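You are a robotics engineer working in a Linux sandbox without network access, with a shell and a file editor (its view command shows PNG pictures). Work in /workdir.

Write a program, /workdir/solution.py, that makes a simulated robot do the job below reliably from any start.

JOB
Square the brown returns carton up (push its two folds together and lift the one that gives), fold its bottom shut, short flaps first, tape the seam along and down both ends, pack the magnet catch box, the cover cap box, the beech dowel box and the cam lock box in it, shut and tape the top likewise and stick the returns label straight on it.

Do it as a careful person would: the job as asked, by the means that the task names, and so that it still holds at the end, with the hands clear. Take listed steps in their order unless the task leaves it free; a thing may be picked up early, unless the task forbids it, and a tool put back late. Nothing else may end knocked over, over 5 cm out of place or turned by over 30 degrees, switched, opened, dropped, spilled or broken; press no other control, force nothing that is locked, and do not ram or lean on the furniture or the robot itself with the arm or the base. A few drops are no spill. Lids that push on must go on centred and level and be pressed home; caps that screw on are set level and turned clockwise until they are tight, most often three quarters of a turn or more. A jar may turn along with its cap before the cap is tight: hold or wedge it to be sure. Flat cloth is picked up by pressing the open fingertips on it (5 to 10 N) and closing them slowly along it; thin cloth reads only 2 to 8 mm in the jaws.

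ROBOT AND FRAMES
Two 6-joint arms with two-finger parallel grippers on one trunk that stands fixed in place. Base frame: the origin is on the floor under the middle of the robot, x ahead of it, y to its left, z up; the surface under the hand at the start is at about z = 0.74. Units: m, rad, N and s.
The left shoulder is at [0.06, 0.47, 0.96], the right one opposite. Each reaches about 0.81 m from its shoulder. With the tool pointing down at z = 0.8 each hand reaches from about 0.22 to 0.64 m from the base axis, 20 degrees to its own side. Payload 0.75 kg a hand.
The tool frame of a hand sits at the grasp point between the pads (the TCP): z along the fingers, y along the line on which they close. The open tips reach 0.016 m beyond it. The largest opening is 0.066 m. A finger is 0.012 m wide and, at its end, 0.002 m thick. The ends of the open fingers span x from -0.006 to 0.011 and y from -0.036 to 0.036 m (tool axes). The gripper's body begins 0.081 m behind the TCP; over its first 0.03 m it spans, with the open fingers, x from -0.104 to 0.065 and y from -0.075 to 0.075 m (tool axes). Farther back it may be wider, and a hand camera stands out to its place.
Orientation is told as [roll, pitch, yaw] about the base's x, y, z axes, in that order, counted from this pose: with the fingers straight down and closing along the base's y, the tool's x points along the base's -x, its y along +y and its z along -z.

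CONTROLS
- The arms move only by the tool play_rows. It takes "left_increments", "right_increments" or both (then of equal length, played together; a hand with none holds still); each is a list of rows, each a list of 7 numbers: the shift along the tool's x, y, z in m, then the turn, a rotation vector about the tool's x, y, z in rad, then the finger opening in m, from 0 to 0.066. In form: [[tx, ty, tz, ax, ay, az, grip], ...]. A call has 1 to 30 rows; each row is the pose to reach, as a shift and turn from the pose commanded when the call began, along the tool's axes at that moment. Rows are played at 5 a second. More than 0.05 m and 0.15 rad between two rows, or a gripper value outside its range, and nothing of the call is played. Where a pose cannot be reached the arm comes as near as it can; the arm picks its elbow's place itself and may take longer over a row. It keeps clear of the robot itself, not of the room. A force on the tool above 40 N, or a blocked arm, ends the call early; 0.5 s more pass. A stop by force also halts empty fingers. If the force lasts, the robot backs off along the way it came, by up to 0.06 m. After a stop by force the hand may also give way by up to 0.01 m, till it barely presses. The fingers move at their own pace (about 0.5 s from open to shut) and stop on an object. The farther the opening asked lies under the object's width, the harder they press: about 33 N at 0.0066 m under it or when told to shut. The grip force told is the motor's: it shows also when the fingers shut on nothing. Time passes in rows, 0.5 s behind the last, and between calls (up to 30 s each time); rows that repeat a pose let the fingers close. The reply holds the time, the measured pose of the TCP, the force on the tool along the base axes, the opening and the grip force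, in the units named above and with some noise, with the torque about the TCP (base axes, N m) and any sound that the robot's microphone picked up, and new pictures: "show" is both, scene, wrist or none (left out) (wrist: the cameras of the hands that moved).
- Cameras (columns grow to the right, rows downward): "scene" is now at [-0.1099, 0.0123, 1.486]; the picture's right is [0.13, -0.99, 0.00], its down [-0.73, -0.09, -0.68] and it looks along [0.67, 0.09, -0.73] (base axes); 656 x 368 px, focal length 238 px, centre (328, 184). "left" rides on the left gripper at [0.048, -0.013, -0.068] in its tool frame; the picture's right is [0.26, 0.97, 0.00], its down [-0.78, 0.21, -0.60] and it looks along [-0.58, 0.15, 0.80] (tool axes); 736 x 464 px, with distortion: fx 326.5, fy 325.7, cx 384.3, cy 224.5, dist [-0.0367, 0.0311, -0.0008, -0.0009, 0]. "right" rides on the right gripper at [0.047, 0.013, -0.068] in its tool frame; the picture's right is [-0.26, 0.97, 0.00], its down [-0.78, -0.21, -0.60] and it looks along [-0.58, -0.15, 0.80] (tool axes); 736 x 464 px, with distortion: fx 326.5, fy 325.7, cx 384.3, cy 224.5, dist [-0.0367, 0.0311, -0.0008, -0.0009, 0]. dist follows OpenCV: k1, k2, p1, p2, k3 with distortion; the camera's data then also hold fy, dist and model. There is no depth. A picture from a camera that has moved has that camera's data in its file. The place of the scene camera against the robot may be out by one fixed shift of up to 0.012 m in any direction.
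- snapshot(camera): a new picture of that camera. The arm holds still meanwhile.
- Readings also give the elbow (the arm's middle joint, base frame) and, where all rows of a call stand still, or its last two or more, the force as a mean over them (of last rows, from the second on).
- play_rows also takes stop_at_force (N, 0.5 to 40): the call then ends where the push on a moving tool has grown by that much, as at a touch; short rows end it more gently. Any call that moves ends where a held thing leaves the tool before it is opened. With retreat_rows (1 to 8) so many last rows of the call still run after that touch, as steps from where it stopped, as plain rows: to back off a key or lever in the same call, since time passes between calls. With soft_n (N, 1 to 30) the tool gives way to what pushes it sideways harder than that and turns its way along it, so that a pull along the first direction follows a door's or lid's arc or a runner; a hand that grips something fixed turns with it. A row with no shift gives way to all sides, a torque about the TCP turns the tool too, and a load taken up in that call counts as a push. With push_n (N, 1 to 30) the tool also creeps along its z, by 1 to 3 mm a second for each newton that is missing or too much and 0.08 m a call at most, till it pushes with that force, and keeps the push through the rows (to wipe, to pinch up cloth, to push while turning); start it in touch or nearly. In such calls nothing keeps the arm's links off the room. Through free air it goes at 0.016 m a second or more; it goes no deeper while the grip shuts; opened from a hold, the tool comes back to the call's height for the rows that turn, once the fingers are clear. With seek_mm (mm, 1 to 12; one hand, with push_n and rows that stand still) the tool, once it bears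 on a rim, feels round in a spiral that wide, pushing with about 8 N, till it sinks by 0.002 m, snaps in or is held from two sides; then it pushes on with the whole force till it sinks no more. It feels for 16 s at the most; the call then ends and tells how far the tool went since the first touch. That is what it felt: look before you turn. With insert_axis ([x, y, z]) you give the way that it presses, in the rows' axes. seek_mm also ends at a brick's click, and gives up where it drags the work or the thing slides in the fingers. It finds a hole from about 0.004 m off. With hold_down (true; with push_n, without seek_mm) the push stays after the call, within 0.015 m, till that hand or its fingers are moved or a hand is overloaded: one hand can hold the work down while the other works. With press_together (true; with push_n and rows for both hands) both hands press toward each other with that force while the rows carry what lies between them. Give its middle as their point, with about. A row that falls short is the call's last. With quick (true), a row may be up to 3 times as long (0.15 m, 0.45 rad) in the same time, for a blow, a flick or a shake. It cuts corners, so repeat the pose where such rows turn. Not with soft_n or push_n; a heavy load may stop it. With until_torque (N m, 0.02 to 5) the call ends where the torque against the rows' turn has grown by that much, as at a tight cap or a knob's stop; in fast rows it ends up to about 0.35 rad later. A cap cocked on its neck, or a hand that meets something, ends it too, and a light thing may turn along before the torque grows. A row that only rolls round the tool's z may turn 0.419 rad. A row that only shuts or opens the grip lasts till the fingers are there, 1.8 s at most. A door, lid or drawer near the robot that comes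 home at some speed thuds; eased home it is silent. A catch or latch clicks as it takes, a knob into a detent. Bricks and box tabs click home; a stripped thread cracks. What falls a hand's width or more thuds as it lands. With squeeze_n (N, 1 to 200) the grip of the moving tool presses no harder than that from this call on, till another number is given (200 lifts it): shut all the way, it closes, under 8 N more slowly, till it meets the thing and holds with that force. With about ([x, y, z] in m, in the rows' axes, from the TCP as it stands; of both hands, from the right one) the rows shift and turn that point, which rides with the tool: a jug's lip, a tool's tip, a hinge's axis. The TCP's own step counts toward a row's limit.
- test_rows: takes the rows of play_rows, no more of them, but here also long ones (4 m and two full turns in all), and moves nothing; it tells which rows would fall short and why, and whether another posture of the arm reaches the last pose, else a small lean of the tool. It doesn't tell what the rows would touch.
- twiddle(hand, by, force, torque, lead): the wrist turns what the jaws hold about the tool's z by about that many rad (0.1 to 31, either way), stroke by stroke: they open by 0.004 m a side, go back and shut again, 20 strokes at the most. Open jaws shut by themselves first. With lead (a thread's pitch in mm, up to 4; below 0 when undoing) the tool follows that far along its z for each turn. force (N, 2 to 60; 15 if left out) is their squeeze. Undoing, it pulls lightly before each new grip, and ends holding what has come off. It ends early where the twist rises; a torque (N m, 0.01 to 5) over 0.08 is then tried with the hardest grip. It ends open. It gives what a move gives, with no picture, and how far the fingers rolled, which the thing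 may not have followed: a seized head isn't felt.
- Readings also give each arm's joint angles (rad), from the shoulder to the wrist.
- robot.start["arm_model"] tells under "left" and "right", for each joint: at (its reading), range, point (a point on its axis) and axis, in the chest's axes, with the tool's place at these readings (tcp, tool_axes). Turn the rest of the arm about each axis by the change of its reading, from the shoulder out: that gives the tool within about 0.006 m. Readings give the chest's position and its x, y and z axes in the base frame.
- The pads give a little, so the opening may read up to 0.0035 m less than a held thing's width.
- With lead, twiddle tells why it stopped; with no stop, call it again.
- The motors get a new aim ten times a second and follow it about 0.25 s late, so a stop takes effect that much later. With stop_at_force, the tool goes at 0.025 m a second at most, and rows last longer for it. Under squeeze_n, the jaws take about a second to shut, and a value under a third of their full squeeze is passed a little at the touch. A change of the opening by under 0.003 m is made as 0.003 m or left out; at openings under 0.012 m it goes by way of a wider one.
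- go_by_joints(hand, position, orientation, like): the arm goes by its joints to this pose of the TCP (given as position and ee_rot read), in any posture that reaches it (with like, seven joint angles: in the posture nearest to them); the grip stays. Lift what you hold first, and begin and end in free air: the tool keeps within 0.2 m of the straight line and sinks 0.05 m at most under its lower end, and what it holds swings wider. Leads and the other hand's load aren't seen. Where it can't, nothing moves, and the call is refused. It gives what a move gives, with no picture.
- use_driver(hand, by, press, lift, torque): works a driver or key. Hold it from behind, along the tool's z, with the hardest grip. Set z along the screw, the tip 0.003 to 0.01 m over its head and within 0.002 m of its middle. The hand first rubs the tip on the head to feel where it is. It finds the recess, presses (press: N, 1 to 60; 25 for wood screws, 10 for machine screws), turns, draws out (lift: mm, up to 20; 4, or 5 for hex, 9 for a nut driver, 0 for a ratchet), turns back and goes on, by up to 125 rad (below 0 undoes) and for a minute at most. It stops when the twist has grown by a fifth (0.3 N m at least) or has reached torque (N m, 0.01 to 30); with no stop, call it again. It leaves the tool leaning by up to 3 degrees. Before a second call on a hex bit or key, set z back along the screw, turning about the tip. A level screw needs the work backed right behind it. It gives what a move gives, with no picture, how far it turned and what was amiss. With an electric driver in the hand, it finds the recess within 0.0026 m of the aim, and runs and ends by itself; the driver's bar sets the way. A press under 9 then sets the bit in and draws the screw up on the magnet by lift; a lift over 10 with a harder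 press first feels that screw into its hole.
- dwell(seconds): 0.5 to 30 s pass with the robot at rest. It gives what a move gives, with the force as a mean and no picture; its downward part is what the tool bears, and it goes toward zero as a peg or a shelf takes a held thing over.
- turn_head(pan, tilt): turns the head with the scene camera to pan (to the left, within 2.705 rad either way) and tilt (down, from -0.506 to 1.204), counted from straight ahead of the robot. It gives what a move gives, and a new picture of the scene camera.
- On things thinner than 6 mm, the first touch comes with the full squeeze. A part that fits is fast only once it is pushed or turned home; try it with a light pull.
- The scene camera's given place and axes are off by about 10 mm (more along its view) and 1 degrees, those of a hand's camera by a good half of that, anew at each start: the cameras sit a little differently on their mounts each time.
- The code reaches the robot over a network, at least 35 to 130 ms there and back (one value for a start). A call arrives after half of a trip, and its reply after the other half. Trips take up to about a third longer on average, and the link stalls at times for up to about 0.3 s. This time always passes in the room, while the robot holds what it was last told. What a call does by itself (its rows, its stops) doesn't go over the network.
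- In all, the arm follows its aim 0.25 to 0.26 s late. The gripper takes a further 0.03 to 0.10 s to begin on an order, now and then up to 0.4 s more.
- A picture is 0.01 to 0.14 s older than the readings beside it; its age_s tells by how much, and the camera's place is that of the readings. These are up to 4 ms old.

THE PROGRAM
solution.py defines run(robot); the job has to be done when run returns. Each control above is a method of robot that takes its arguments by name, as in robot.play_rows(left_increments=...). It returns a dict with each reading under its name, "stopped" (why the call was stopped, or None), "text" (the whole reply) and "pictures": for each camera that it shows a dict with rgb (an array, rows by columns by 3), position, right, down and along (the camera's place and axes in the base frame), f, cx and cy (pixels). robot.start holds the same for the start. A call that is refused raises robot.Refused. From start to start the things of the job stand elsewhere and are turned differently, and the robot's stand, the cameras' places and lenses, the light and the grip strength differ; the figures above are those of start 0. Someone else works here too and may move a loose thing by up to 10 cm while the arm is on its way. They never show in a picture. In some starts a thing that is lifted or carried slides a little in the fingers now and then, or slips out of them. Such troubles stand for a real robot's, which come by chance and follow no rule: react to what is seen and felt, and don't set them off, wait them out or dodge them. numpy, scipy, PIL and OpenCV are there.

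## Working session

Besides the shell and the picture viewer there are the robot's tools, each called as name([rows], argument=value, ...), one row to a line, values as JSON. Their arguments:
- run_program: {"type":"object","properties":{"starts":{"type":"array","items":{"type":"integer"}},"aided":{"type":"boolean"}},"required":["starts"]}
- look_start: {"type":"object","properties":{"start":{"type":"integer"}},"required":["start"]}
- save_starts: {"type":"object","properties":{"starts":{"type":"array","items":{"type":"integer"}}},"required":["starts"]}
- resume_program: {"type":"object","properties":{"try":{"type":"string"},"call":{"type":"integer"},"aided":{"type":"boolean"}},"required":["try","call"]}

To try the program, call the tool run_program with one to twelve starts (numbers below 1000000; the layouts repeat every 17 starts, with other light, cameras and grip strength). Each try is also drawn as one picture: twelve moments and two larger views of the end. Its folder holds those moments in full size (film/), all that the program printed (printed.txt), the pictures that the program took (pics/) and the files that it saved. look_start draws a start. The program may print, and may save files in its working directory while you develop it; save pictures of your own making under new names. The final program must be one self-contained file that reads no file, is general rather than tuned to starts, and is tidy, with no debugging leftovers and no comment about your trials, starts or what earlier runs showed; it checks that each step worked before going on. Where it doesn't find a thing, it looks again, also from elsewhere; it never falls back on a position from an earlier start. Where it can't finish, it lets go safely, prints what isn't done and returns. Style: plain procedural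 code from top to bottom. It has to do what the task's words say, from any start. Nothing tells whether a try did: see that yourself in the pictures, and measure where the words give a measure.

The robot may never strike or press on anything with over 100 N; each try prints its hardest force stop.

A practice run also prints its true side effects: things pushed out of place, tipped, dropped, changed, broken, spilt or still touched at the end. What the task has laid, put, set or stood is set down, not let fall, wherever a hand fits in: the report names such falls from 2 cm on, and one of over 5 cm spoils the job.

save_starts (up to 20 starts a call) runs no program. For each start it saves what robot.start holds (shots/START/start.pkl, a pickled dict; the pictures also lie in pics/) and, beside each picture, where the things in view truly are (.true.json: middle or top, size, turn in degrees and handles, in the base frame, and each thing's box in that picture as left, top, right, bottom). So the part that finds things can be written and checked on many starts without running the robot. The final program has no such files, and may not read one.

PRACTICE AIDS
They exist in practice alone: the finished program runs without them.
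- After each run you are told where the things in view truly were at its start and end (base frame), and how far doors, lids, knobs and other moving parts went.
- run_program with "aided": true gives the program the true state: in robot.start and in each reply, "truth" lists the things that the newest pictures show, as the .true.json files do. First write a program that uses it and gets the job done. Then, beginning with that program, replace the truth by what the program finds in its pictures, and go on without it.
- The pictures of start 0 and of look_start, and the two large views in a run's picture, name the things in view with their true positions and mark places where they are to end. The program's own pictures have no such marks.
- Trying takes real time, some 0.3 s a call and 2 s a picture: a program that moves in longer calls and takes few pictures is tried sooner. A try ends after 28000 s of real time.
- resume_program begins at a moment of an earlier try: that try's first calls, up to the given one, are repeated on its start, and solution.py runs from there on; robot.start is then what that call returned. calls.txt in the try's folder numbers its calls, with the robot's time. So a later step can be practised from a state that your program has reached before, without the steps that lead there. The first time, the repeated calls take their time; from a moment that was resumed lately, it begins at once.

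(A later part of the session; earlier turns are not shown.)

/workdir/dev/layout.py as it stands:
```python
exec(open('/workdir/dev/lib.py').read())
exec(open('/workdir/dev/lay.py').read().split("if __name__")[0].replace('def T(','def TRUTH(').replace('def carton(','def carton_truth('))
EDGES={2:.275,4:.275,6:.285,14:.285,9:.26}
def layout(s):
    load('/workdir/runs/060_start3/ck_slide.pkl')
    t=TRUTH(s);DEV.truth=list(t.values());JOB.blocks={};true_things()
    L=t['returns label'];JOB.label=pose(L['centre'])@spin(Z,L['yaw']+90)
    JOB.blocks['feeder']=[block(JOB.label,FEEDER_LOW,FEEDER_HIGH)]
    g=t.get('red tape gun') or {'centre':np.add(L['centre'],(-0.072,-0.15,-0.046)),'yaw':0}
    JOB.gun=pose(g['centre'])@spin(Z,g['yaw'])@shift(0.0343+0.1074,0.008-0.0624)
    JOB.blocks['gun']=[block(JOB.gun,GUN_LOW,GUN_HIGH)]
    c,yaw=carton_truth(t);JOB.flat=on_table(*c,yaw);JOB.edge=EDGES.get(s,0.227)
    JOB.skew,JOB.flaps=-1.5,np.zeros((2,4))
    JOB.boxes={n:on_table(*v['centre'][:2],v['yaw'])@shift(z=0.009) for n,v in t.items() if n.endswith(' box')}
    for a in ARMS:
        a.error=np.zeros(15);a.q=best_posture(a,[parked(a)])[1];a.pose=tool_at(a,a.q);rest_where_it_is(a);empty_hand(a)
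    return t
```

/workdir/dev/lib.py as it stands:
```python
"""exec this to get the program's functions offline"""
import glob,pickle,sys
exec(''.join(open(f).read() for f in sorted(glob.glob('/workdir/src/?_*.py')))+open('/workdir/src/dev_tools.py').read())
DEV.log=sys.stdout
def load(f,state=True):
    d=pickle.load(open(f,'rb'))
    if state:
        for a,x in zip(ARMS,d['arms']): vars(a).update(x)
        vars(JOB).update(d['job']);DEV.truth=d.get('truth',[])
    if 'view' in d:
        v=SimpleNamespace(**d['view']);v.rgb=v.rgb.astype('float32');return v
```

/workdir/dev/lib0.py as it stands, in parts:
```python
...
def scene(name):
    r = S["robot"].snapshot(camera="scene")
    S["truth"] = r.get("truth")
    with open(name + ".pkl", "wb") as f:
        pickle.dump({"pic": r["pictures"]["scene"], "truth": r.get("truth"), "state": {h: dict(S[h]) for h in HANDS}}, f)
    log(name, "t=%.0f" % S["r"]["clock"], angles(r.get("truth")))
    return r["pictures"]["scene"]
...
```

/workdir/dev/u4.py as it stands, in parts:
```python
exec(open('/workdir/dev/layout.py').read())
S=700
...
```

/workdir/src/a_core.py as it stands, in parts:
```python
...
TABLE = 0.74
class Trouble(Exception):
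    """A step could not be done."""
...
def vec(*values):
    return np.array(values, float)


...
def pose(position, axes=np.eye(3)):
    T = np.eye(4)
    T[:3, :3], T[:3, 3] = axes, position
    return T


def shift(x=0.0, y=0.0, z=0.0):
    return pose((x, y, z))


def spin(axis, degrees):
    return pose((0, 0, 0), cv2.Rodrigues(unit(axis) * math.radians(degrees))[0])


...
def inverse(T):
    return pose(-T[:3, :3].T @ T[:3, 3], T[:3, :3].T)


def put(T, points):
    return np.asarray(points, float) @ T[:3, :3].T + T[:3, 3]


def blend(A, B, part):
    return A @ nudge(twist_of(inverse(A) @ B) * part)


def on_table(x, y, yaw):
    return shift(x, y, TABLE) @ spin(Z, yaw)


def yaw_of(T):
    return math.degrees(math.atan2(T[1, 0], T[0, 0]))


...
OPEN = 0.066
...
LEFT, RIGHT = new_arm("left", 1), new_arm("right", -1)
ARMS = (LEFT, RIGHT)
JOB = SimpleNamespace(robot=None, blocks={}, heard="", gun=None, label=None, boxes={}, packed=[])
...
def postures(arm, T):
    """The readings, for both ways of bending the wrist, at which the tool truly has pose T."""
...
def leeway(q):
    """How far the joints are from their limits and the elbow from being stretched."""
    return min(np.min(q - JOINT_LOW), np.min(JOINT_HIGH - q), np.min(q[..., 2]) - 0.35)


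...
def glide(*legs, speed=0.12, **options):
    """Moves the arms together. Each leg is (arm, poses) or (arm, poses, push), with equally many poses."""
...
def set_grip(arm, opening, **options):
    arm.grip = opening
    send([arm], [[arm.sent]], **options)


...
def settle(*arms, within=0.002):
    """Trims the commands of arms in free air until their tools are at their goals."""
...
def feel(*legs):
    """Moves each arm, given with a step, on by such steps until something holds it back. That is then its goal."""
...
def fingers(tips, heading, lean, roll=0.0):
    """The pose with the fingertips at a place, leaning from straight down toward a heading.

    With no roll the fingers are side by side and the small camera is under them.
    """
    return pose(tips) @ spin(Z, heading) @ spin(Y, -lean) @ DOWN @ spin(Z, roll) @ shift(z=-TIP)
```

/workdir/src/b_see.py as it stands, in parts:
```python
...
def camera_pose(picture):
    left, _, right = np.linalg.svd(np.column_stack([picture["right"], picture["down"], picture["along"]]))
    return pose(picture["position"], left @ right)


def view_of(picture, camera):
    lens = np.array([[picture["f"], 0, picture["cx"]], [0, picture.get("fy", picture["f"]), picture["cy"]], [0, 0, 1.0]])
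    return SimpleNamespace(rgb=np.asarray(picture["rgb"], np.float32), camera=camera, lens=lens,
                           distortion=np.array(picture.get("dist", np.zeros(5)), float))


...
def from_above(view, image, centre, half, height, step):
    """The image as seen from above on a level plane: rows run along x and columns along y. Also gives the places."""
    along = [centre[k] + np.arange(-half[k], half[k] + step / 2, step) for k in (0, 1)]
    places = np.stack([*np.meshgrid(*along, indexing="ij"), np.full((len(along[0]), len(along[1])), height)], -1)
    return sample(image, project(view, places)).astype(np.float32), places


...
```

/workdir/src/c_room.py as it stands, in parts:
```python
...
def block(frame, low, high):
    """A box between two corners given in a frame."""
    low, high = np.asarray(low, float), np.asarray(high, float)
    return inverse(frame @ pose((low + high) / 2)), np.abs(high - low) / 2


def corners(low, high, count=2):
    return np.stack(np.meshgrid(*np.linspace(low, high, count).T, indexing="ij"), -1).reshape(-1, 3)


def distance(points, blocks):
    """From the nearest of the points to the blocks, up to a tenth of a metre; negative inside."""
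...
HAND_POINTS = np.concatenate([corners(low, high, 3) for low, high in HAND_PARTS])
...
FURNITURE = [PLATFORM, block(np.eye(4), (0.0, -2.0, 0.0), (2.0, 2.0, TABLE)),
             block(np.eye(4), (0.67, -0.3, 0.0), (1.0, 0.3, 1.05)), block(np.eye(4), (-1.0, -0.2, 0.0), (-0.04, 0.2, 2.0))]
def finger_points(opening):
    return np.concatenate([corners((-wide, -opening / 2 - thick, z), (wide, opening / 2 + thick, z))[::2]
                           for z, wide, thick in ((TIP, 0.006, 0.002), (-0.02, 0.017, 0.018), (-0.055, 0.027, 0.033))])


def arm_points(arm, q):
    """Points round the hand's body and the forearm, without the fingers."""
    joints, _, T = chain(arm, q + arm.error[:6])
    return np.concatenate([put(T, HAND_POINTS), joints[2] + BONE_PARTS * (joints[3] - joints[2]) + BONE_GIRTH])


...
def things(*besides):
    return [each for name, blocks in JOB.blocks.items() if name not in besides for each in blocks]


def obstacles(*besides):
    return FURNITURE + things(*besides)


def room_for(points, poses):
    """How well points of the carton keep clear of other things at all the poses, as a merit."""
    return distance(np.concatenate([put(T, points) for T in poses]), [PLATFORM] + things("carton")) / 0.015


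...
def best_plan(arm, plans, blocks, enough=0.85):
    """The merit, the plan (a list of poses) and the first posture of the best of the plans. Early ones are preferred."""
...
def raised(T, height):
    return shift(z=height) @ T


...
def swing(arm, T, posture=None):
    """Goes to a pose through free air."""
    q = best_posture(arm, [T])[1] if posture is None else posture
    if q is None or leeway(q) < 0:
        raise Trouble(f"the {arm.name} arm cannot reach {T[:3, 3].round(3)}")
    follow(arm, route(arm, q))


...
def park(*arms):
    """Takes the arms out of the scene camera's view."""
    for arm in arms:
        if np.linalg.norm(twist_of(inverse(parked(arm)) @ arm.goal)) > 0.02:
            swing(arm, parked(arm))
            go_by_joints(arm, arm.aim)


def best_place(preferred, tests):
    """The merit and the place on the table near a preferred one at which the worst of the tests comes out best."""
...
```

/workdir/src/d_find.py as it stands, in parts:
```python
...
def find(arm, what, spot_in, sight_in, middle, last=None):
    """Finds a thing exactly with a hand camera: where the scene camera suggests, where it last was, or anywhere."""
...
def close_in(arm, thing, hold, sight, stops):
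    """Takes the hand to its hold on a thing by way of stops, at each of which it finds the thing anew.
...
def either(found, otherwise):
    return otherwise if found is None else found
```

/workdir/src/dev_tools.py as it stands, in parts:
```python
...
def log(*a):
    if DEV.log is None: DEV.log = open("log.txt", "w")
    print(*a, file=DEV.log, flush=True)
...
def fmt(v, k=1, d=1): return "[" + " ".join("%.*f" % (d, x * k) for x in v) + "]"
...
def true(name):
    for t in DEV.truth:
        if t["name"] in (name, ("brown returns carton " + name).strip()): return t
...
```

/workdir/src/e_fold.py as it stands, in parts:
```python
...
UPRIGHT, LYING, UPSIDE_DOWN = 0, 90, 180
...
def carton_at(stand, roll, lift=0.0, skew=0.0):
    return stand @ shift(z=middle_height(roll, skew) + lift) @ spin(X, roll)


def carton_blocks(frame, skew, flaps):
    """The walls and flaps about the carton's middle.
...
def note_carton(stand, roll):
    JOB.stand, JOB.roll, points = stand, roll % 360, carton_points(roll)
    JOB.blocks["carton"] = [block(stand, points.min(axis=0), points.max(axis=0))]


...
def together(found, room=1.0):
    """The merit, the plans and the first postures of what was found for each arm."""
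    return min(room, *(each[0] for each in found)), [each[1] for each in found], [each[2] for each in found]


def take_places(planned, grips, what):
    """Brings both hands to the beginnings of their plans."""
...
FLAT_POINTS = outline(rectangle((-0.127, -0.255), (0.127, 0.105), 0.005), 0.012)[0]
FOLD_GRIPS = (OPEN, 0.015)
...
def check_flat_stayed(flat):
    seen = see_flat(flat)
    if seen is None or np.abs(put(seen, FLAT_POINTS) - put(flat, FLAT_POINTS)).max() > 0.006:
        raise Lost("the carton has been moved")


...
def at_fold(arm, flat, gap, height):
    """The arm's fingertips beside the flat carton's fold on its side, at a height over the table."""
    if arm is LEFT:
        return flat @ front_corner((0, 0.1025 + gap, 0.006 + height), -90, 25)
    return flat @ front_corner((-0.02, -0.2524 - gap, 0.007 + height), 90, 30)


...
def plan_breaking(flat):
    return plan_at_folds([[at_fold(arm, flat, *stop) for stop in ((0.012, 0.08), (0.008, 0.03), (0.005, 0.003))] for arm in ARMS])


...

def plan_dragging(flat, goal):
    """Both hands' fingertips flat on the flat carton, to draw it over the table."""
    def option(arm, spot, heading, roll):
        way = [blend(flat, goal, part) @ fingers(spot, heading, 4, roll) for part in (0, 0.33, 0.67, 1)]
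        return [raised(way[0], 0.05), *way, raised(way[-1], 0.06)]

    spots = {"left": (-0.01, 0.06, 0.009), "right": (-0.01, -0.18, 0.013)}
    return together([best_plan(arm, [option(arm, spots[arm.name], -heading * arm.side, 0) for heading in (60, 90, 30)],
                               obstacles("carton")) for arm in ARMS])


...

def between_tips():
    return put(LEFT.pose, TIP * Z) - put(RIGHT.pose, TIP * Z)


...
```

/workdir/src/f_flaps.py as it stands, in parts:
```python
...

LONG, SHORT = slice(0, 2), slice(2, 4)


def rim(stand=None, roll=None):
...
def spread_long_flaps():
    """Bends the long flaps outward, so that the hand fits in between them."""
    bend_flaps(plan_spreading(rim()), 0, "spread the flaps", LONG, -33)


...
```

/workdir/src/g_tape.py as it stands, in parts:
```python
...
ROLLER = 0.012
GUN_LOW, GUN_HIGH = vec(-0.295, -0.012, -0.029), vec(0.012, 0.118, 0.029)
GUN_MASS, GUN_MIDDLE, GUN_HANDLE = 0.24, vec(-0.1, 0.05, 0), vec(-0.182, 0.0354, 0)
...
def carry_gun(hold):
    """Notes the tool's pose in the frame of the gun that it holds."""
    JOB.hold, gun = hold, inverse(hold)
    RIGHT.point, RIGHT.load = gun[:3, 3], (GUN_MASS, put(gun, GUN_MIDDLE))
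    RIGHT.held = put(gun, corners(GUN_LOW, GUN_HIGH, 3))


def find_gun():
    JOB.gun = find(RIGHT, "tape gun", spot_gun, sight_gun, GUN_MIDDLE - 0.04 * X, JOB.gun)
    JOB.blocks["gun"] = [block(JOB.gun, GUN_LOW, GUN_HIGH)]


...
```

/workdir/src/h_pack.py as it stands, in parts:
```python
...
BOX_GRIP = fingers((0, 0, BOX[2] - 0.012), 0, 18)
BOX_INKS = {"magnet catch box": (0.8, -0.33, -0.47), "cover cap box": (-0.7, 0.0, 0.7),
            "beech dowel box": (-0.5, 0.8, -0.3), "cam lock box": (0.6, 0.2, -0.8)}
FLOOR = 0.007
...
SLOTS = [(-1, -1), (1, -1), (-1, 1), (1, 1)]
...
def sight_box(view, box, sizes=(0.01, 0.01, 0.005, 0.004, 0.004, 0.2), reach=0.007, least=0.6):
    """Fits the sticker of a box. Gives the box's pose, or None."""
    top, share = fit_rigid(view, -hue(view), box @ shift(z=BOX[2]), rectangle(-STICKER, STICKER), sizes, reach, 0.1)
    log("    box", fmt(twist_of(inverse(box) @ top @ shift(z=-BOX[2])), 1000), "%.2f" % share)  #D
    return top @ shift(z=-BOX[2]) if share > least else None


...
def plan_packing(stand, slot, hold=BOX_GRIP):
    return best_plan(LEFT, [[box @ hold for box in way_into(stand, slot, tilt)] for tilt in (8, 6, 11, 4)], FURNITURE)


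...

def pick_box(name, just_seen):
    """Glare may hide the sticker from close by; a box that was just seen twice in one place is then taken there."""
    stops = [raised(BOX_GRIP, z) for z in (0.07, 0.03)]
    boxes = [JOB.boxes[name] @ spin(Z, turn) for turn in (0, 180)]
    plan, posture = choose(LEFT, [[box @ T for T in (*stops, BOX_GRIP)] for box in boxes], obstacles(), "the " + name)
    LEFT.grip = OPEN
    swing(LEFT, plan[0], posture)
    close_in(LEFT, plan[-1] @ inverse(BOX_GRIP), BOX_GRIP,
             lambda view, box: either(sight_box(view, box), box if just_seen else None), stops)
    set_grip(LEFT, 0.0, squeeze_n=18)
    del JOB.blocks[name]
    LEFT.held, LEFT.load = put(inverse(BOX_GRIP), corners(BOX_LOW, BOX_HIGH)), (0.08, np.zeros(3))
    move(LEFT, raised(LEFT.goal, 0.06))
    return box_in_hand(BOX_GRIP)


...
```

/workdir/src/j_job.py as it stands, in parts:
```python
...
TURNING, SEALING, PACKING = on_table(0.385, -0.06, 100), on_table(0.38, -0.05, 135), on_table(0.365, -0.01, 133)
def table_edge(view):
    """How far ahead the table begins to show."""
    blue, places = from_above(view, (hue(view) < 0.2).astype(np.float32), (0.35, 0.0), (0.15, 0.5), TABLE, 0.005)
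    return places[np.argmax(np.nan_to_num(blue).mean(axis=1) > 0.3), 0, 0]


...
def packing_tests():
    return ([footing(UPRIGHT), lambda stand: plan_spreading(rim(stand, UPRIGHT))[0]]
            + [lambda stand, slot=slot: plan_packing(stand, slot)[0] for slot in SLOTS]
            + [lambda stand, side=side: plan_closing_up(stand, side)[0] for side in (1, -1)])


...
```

View /workdir/dev/v.png

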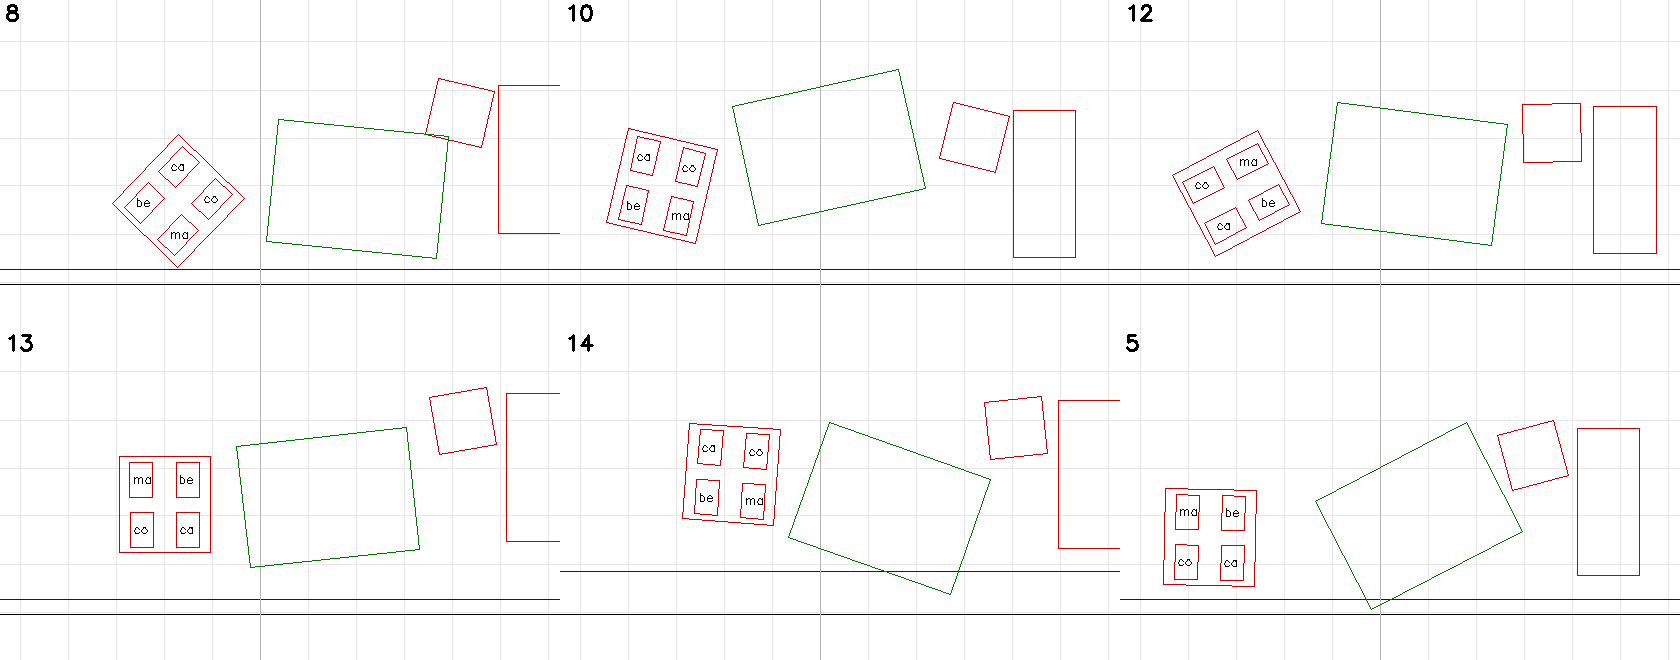

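```bash
cd /workdir; cat dev/lay.py | head -20; ls shots/8 shots/8/pics; python3 - <<'EOF'
import json,glob,cv2,numpy as np
for f in glob.glob('/workdir/shots/8/pics/*scene*.true.json'):
    for t in json.load(open(f)) if isinstance(json.load(open(f)),list) else json.load(open(f)).get('things',[]):
        if any(k in t['name'] for k in ('feeder','label','gun','board')) or t['name'] in('brown returns carton','brown returns carton right wall','brown returns carton back wall'): print({k:v for k,v in t.items() if k in('name','centre','size','yaw')})
ims=[cv2.resize(cv2.imread(glob.glob('/workdir/shots/%d/pics/*scene.png'%s)[0])[120:368,130:590],None,fx=1.7,fy=1.7,interpolation=cv2.INTER_CUBIC) for s in (8,14)]
cv2.imwrite('/workdir/dev/v.png',np.hstack(ims))
EOF
```

```text
import json,glob,pickle,numpy as np,cv2
from PIL import Image
def T(s):
    out={}
    for f in glob.glob(f'/workdir/shots/{s}/pics/*.true.json'):
        for t in json.load(open(f))['things']: out[t['name']]=t
    return out
def carton(t):
    w=t['brown returns carton left wall'];ax=-np.array(w['axis']);yaw=np.degrees(np.arctan2(ax[1],ax[0]))
    c=np.array(w['centre'][:2])-0.03*np.array([-ax[1],ax[0]])
    return c,yaw
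if __name__=='__main__':
  ims=[]
  for s in range(17):
    t=T(s);im=np.full((190,360,3),255,'uint8')
    px=lambda p:(int(180-p[1]*280),int(190-(p[0]-0.1)*280))
    def rect(c,yaw,x0,x1,y0,y1,col):
        a=np.radians(yaw);R=np.array([[np.cos(a),-np.sin(a)],[np.sin(a),np.cos(a)]])
        cv2.polylines(im,[np.array([px(c[:2]+R@np.array(p)) for p in ((x0,y0),(x1,y0),(x1,y1),(x0,y1))])],True,col,1)
    c,yaw=carton(t);rect(c,yaw,-.1265,.1265,-.255,.105,(160,90,20));rect(c,yaw,-.05,.05,-.105,.105,(160,90,20))
shots/8:
pics
start.pkl

shots/8/pics:
000_left.json
000_left.png
000_left.true.json
000_right.json
000_right.png
000_right.true.json
000_scene.json
000_scene.png
000_scene.true.json
{'name': 'brown returns carton', 'centre': [0.401, -0.129, 0.742], 'size': [0.21, 0.101, 0.004], 'yaw': -96.0}
{'name': 'returns label', 'centre': [0.527, -0.41, 0.815], 'size': [0.076, 0.114, 0.0], 'yaw': -103.0}
{'name': 'brown returns carton back wall', 'centre': [0.386, -0.278, 0.751]}
{'name': 'returns board', 'centre': [0.369, 0.17, 0.744], 'size': [0.2, 0.19, 0.009], 'yaw': -44.0}
```

View /workdir/dev/v.png

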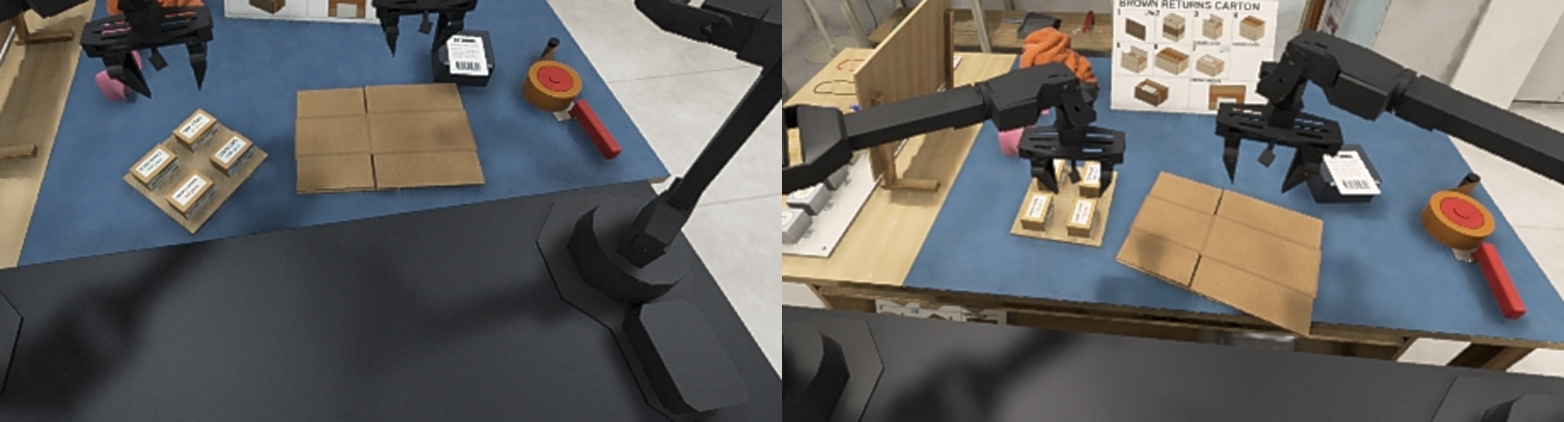

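```bash
cd /workdir; cat > dev/u5.py <<'EOF'
exec(open('/workdir/dev/layout.py').read())
def why(arm,way,blocks):
    ch=[postures(arm,T) for T in way]
    if not all(ch): return 'unreach'
    out=[]
    for w in range(2):
        p=np.array([c[w] for c in ch]);pts=np.concatenate([arm_points(arm,q) for q in p])
        out.append('lee %.2f q4 %.2f jump %.1f'%(leeway(p),np.abs(p[:,4]).min(),np.abs(np.diff(p,axis=0)).max()))
    return ' / '.join(out)+' '+' '.join('%s %.3f'%(n[:6],distance(pts,b)) for n,b in list(JOB.blocks.items())+[('furn',FURNITURE)] if distance(pts,b)<0.03)
if __name__=='__main__':
  layout(8);f=JOB.flat
  for dx,dy,t in ((0,0,0),(-0.03,0,0),(0,0.02,-14),(0,0.02,14),(0.03,0.06,-14),(0.03,0.06,14),(-.03,0.02,7),(0,0.04,7)):
    g=shift(dx,dy)@f@spin(Z,t)
    print(dx,dy,t,'room %.2f'%room_for(FLAT_POINTS,[g]),'break %.2f'%plan_breaking(g)[0],'drag %.2f'%plan_dragging(f,g)[0])
    for arm,grip in zip(ARMS,FOLD_GRIPS):
        way=[at_fold(arm,g,*s) for s in ((0.012,0.08),(0.008,0.03),(0.005,0.003))]
        if (dx,dy)==(0,0) or t==7: print('    ',arm.name,why(arm,way,None),'fing %.3f'%distance(np.concatenate([put(T,finger_points(grip)) for T in way]),things()))
  for s,name,st in ((13,'cam lock box',on_table(.335,-.01,147)),(14,'magnet catch box',on_table(.365,-.01,133))):
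    layout(s);JOB.flaps[0,:2]=-33;JOB.flaps[1]=90;note_carton(st,0)
    for turn in (0,180):
        way=[JOB.boxes[name]@spin(Z,turn)@raised(BOX_GRIP,z) for z in (0.07,0.03,0)]
        pts=np.concatenate([put(T,HAND_POINTS) for T in way])
        print(s,turn,round(yaw_of(JOB.boxes[name]@spin(Z,turn))),why(LEFT,way,None),'fine %.3f'%distance(pts,carton_blocks(carton_at(st,0),0,JOB.flaps)))
EOF
python3 dev/u5.py
```

```text
0 0 0 room -0.33 break 0.05 drag -inf
     left lee 0.29 q4 0.81 jump 0.1 / lee 0.29 q4 0.81 jump 0.1 cover  0.013 fing 0.031
     right lee 0.61 q4 0.64 jump 0.2 / lee 0.66 q4 0.64 jump 0.2 gun 0.004 fing 0.048
-0.03 0 0 room 1.53 break 0.05 drag -inf
0 0.02 -14 room 0.03 break -0.35 drag -inf
0 0.02 14 room -0.33 break 0.14 drag -inf
0.03 0.06 -14 room -0.27 break 0.56 drag -inf
0.03 0.06 14 room 0.28 break -0.35 drag -inf
-0.03 0.02 7 room -0.02 break 0.41 drag -inf
     left lee 0.44 q4 0.59 jump 0.1 / lee 0.31 q4 0.59 jump 0.1 cover  0.013 fing 0.038
     right lee 0.62 q4 0.67 jump 0.2 / lee 0.63 q4 0.67 jump 0.2 gun 0.020 fing 0.067
0 0.04 7 room 0.16 break 0.41 drag -inf
     left lee 0.43 q4 0.63 jump 0.1 / lee 0.33 q4 0.63 jump 0.1 cover  0.013 cam lo 0.026 fing 0.013
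     right lee 0.73 q4 0.69 jump 0.1 / lee 0.63 q4 0.69 jump 0.1 feeder 0.028 fing 0.062
13 0 -180 lee 0.49 q4 1.24 jump 0.1 / lee 0.12 q4 1.24 jump 0.1 carton -0.024 fine -0.002
13 180 0 lee 0.72 q4 0.61 jump 0.1 / lee 0.27 q4 0.61 jump 0.1 carton -0.052 fine -0.002
14 0 -4 lee 0.62 q4 0.66 jump 0.1 / lee 0.20 q4 0.66 jump 0.1 carton -0.057 fine -0.000
14 180 176 lee 0.30 q4 1.44 jump 0.1 / lee 0.08 q4 1.44 jump 0.1 carton -0.018 fine -0.001
```

```bash
cd /workdir; python3 - <<'EOF'
p='/workdir/src/e_fold.py';s=open(p).read()
a=s.index('def plan_dragging');b=s.index('def between_tips')
s=s[:a]+'''def dragging_way(start, goal, stance):
    way = [blend(start, goal, part) @ stance for part in (0, 0.33, 0.67, 1)]
    return [raised(way[0], 0.05), *way, raised(way[-1], 0.06)]


def drag(arms, plans, force):
    """Sets the fingertips flat on a thing, and draws it over the table."""
    glide(*((arm, [raised(plan[1], 0.005)]) for arm, plan in zip(arms, plans)), speed=0.05)
    settle(*arms)
    feel(*((arm, -0.0015 * Z) for arm in arms))
    ways = [[raised(T, (arm.goal - plan[1])[2, 3]) for T in plan[1:]] for arm, plan in zip(arms, plans)]
    glide(*((arm, [way[0]] * 2, -force * Z) for arm, way in zip(arms, ways)))
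    glide(*((arm, way[1:-1]) for arm, way in zip(arms, ways)), speed=0.04)
    glide(*((arm, [way[-2], way[-2]], 0 * Z) for arm, way in zip(arms, ways)))
    glide(*((arm, way[-1:]) for arm, way in zip(arms, ways)))
    park(*arms)


def plan_dragging(flat, goal):
    spots = {"left": [(-0.01, 0.06, 0.01), (-0.07, 0.06, 0.01), (-0.09, 0.08, 0.01)],
             "right": [(-0.01, -0.18, 0.015), (-0.06, -0.21, 0.015), (0.03, -0.12, 0.015)]}
    return together([best_plan(arm, [dragging_way(flat, goal, fingers(spot, -heading * arm.side, 4))
                                     for spot in spots[arm.name] for heading in (60, 90, 30)], obstacles("carton"), 0.4)
                     for arm in ARMS])


def drag_flat(flat, goal):
    plans = take_places(plan_dragging(flat, goal), (0.04, 0.04), "draw the flat carton clear")
    check_flat_stayed(flat)
    drag(ARMS, plans, 7)


'''+s[b:]
open(p,'w').write(s)

p='/workdir/src/g_tape.py';s=open(p).read()
s=s.replace('''def find_gun():
    JOB.gun = find(RIGHT, "tape gun", spot_gun, sight_gun, GUN_MIDDLE - 0.04 * X, JOB.gun)
    JOB.blocks["gun"] = [block(JOB.gun, GUN_LOW, GUN_HIGH)]
''','''def note_gun(gun):
    JOB.gun, JOB.blocks["gun"] = gun, [block(gun, low, high) for low, high in GUN_PARTS]


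def find_gun():
    note_gun(find(RIGHT, "tape gun", spot_gun, sight_gun, GUN_MIDDLE - 0.04 * X, JOB.gun))
''')
s=s.replace('''    JOB.blocks["gun"] = [block(JOB.gun, GUN_LOW, GUN_HIGH)]
    park(RIGHT)''','''    note_gun(JOB.gun)
    park(RIGHT)''')
s=s.replace("GUN_LOW, GUN_HIGH = vec(-0.295, -0.012, -0.029), vec(0.012, 0.118, 0.029)","GUN_PARTS = [((-0.165, -0.012, -0.029), (0.012, 0.118, 0.029)), ((-0.298, 0.022, -0.029), (-0.165, 0.049, 0.02))]")
s=s.replace("RIGHT.held = put(gun, corners(GUN_LOW, GUN_HIGH, 3))","RIGHT.held = put(gun, np.concatenate([corners(low, high, 3) for low, high in GUN_PARTS]))")
open(p,'w').write(s)

p='/workdir/src/h_pack.py';s=open(p).read()
a=s.index('def pick_box');b=s.index('    set_grip(LEFT, 0.0, squeeze_n=18)')
s=s[:a]+'''def spread_carton(stand):
    """The blocks of the carton as it stands for packing."""
    return carton_blocks(carton_at(stand, UPRIGHT), 0, np.array([(SPREAD, SPREAD, 0, 0), (90, 90, 90, 90)]))


def plan_picking(name, stand):
    plans = [[JOB.boxes[name] @ spin(Z, turn) @ raised(BOX_GRIP, z) for z in (0.07, 0.03, 0)] for turn in (0, 180)]
    return best_plan(LEFT, plans, obstacles("carton") + spread_carton(stand))


def pick_box(name, just_seen):
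    """Glare may hide the sticker from close by; a box that was just seen twice in one place is then taken there."""
    score, plan, posture = plan_picking(name, JOB.stand)
    log("   picking", name, round(score, 2))  #D
    if score <= 0:
        raise Trouble(f"the left arm finds no way to the {name}")
    LEFT.grip = OPEN
    swing(LEFT, plan[0], posture)
    close_in(LEFT, plan[-1] @ inverse(BOX_GRIP), BOX_GRIP, lambda view, box: either(sight_box(view, box), box if just_seen else None),
             [raised(BOX_GRIP, z) for z in (0.07, 0.03)])
'''+s[b:]
open(p,'w').write(s)
p='/workdir/src/f_flaps.py';s=open(p).read()
s=s.replace("LONG, SHORT = slice(0, 2), slice(2, 4)\n","LONG, SHORT = slice(0, 2), slice(2, 4)\nSPREAD = -35\n").replace("LONG, -33)","LONG, SPREAD)")
open(p,'w').write(s)
p='/workdir/src/j_job.py';s=open(p).read()
s=s.replace('''            + [lambda stand, slot=slot: plan_packing(stand, slot)[0] for slot in SLOTS]
''','''            + [lambda stand, slot=slot: plan_packing(stand, slot)[0] for slot in SLOTS]
            + [lambda stand, name=name: plan_picking(name, stand)[0] for name in BOX_INKS if name not in JOB.packed]
''')
open(p,'w').write(s)
p='/workdir/dev/layout.py';s=open(p).read()
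s=s.replace("JOB.blocks['gun']=[block(JOB.gun,GUN_LOW,GUN_HIGH)]","note_gun(JOB.gun);JOB.packed=[];b=t['returns board'];JOB.board=on_table(*b['centre'][:2],b['yaw'])@shift(z=0.009)")
open(p,'w').write(s)
EOF
cat > dev/u6.py <<'EOF'
exec(open('/workdir/dev/layout.py').read())
import time
def show(r): return '%.2f (%.3f %.3f %3.0f)'%(r[0],*r[1][:2,3],yaw_of(r[1])) if r[1] is not None else 'NONE                   '
for s in map(int,sys.argv[1:]):
    out=[]
    for h in (None,30,60,90):
        layout(s);JOB.flaps[1]=90
        if h is not None:
            m=pose(0.04*spin(Z,h)[:3,0])
            for n in list(JOB.boxes)+['board']:
                JOB.blocks[n]=[(f@inverse(m),hf) for f,hf in JOB.blocks[n]]
                if n!='board': JOB.boxes[n]=m@JOB.boxes[n]
        r=best_place(PACKING,packing_tests());out.append(r)
        if h is None and r[0]>0.35: break
    print('%2d'%s,' | '.join(map(show,out)),flush=True)
EOF
(OMP_NUM_THREADS=1 timeout 560 python3 dev/u6.py 8 14 0 1 2 3 4 5 > dev/o1.txt &  OMP_NUM_THREADS=1 timeout 560 python3 dev/u6.py 13 6 7 9 10 11 12 15 16 > dev/o2.txt; wait); sort -n dev/o1.txt dev/o2.txt
```

```text
 0 0.42 (0.365 -0.010 133)
 1 0.50 (0.365 -0.010 133)
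 2 0.38 (0.365 -0.010 133)
 3 0.31 (0.365 -0.010 133) | 0.50 (0.365 -0.010 133) | 0.40 (0.365 -0.010 133) | 0.27 (0.365 -0.010 133)
 4 0.31 (0.365 -0.010 140) | 0.50 (0.365 -0.010 133) | 0.50 (0.365 -0.010 133) | 0.50 (0.365 0.010 133)
 5 0.22 (0.365 -0.010 133) | 0.21 (0.365 -0.010 133) | 0.08 (0.365 -0.010 133) | NONE                   
 6 0.06 (0.365 -0.010 133) | NONE                    | NONE                    | 0.06 (0.365 -0.010 133)
 7 0.50 (0.365 -0.010 133)
 8 NONE                    | 0.15 (0.320 -0.050 119) | 0.11 (0.350 -0.030 140) | 0.07 (0.350 -0.030 133)
 9 0.31 (0.350 -0.030 133) | 0.45 (0.350 -0.010 133) | 0.45 (0.365 -0.010 133) | 0.50 (0.365 -0.010 133)
10 0.31 (0.365 -0.010 133) | 0.50 (0.365 -0.010 133) | 0.40 (0.365 -0.010 133) | 0.28 (0.365 -0.010 133)
11 0.45 (0.335 -0.030 133)
12 0.50 (0.365 -0.010 133)
13 0.05 (0.350 -0.030 140) | 0.50 (0.335 -0.030 133) | 0.50 (0.335 -0.030 133) | 0.45 (0.350 -0.030 119)
14 NONE                    | 0.20 (0.365 -0.010 133) | 0.20 (0.365 -0.010 133) | 0.17 (0.365 -0.010 133)
15 0.28 (0.365 -0.010 133) | 0.42 (0.365 -0.010 133) | 0.30 (0.365 -0.010 133) | 0.17 (0.365 -0.010 133)
16 0.46 (0.350 -0.010 133)
```

```bash
cd /workdir; cat > dev/u7.py <<'EOF'
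exec(open('/workdir/dev/u5.py').read().split("if __name__")[0])
for s in (3,5,6,13,14,15):
    layout(s);st=on_table(.365,-.01,133);JOB.flaps[1]=90;JOB.blocks['carton']=spread_carton(st)
    print(s,'tests',' '.join('%.2f'%t(st) for t in packing_tests()))
    for name in BOX_INKS:
      if plan_picking(name,st)[0]<0.4:
        for turn in (0,180):
            way=[JOB.boxes[name]@spin(Z,turn)@raised(BOX_GRIP,z) for z in (0.07,0.03,0)]
            print('   ',name[:5],fmt(JOB.boxes[name][:2,3],1,2),round(yaw_of(JOB.boxes[name]@spin(Z,turn))),why(LEFT,way,None))
EOF
python3 dev/u7.py
```

```text
3 tests 2.52 1.00 0.72 0.60 0.84 0.87 1.00 0.31 0.37 0.65 0.91 0.85
    cover [0.35 0.35] 159 lee -0.08 q4 1.03 jump 0.1 / lee -0.08 q4 1.03 jump 0.1 
    cover [0.35 0.35] -21 lee 0.61 q4 0.16 jump 0.2 / lee -0.07 q4 0.16 jump 0.2 
    beech [0.41 0.23] 159 lee 0.09 q4 1.29 jump 0.1 / lee -0.02 q4 1.29 jump 0.1 carton 0.009
    beech [0.41 0.23] -21 lee 0.81 q4 0.39 jump 0.1 / lee 0.07 q4 0.39 jump 0.1 carton 0.012
5 tests 2.52 1.00 0.72 0.60 0.84 0.87 0.67 0.22 1.00 0.77 0.91 0.85
    cover [0.30 0.40] 179 lee 0.05 q4 0.91 jump 0.1 / lee -0.02 q4 0.91 jump 0.1 
    cover [0.30 0.40] -1 lee 0.41 q4 0.14 jump 0.5 / lee 0.14 q4 0.14 jump 0.5 
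6 tests 0.20 1.00 0.72 0.60 0.84 0.87 1.00 1.00 0.30 0.06 0.91 0.85
    beech [0.58 0.28] -87 lee 0.36 q4 1.05 jump 0.1 / lee 0.24 q4 1.05 jump 0.1 furn 0.011
    beech [0.58 0.28] 93 lee 0.13 q4 1.50 jump 0.1 / lee 0.13 q4 1.50 jump 0.1 furn 0.007
    cam l [0.59 0.18] -87 lee 0.20 q4 1.15 jump 0.1 / lee 0.20 q4 1.15 jump 0.1 furn 0.005
    cam l [0.59 0.18] 93 unreach
13 tests -0.27 1.00 0.72 0.60 0.84 0.87 0.91 1.00 0.50 0.04 0.91 0.85
    cam l [0.37 0.15] -180 lee 0.49 q4 1.24 jump 0.1 / lee 0.12 q4 1.24 jump 0.1 carton -0.001
    cam l [0.37 0.15] 0 lee 0.72 q4 0.61 jump 0.1 / lee 0.27 q4 0.61 jump 0.1 carton 0.004
14 tests 0.20 1.00 0.72 0.60 0.84 0.87 -0.16 0.20 0.84 1.00 0.91 0.85
    magne [0.43 0.14] -4 lee 0.62 q4 0.66 jump 0.1 / lee 0.20 q4 0.66 jump 0.1 carton -0.001
    magne [0.43 0.14] 176 lee 0.30 q4 1.44 jump 0.1 / lee 0.08 q4 1.44 jump 0.1 carton -0.001
    cover [0.54 0.13] -4 lee 0.39 q4 0.84 jump 0.1 / lee 0.13 q4 0.84 jump 0.1 carton 0.008
    cover [0.54 0.13] 176 unreach
15 tests 2.52 1.00 0.72 0.60 0.84 0.87 1.00 0.42 0.97 0.28 0.91 0.85
    cam l [0.34 0.36] 164 lee -0.03 q4 1.01 jump 0.1 / lee -0.06 q4 1.01 jump 0.1 
    cam l [0.34 0.36] -16 lee 0.57 q4 0.15 jump 0.2 / lee -0.00 q4 0.15 jump 0.2 
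```

```bash
cd /workdir; cat > dev/u8.py <<'EOF'
exec(open('/workdir/dev/lib.py').read())
def card_foot(view):
    white, places = from_above(view, (view.rgb.min(axis=-1) > 0.6 * np.percentile(view.rgb.min(axis=-1), 99)).astype(np.float32), (0.75, 0.0), (0.15, 0.3), TABLE, 0.005)
    share=np.nan_to_num(white).mean(axis=1)
    return places[np.argmax(share > 0.25), 0, 0], share.max()
for s in range(17):
    p=pickle.load(open('/workdir/shots/%d/start.pkl'%s,'rb'))['pictures']['scene'];v=view_of(p,camera_pose(p))
    print(s,'%.3f'%table_edge(v),'%.3f %.2f'%card_foot(v),end=' | ')
for f in ('074_start0/v023s*','074_start3/v023s*'):
    v=load(glob.glob('/workdir/runs/'+f)[0]);print(card_foot(v))
EOF
python3 dev/u8.py
```

```text
0 0.215 0.730 0.50 | 1 0.235 0.600 0.20 | 2 0.275 0.780 0.42 | 3 0.225 0.815 0.45 | 4 0.270 0.600 0.18 | 5 0.205 0.755 0.44 | 6 0.280 0.830 0.37 | 7 0.220 0.735 0.62 | 8 0.200 0.730 0.66 | 9 0.255 0.795 0.48 | 10 0.225 0.795 0.44 | 11 0.200 0.745 0.54 | 12 0.235 0.770 0.43 | 13 0.225 0.840 0.27 | 14 0.280 0.830 0.52 | 15 0.225 0.750 0.41 | 16 0.230 0.875 0.33 | (np.float64(0.7250000000000001), np.float32(0.6964614))
(np.float64(0.7350000000000001), np.float32(0.7952803))
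```

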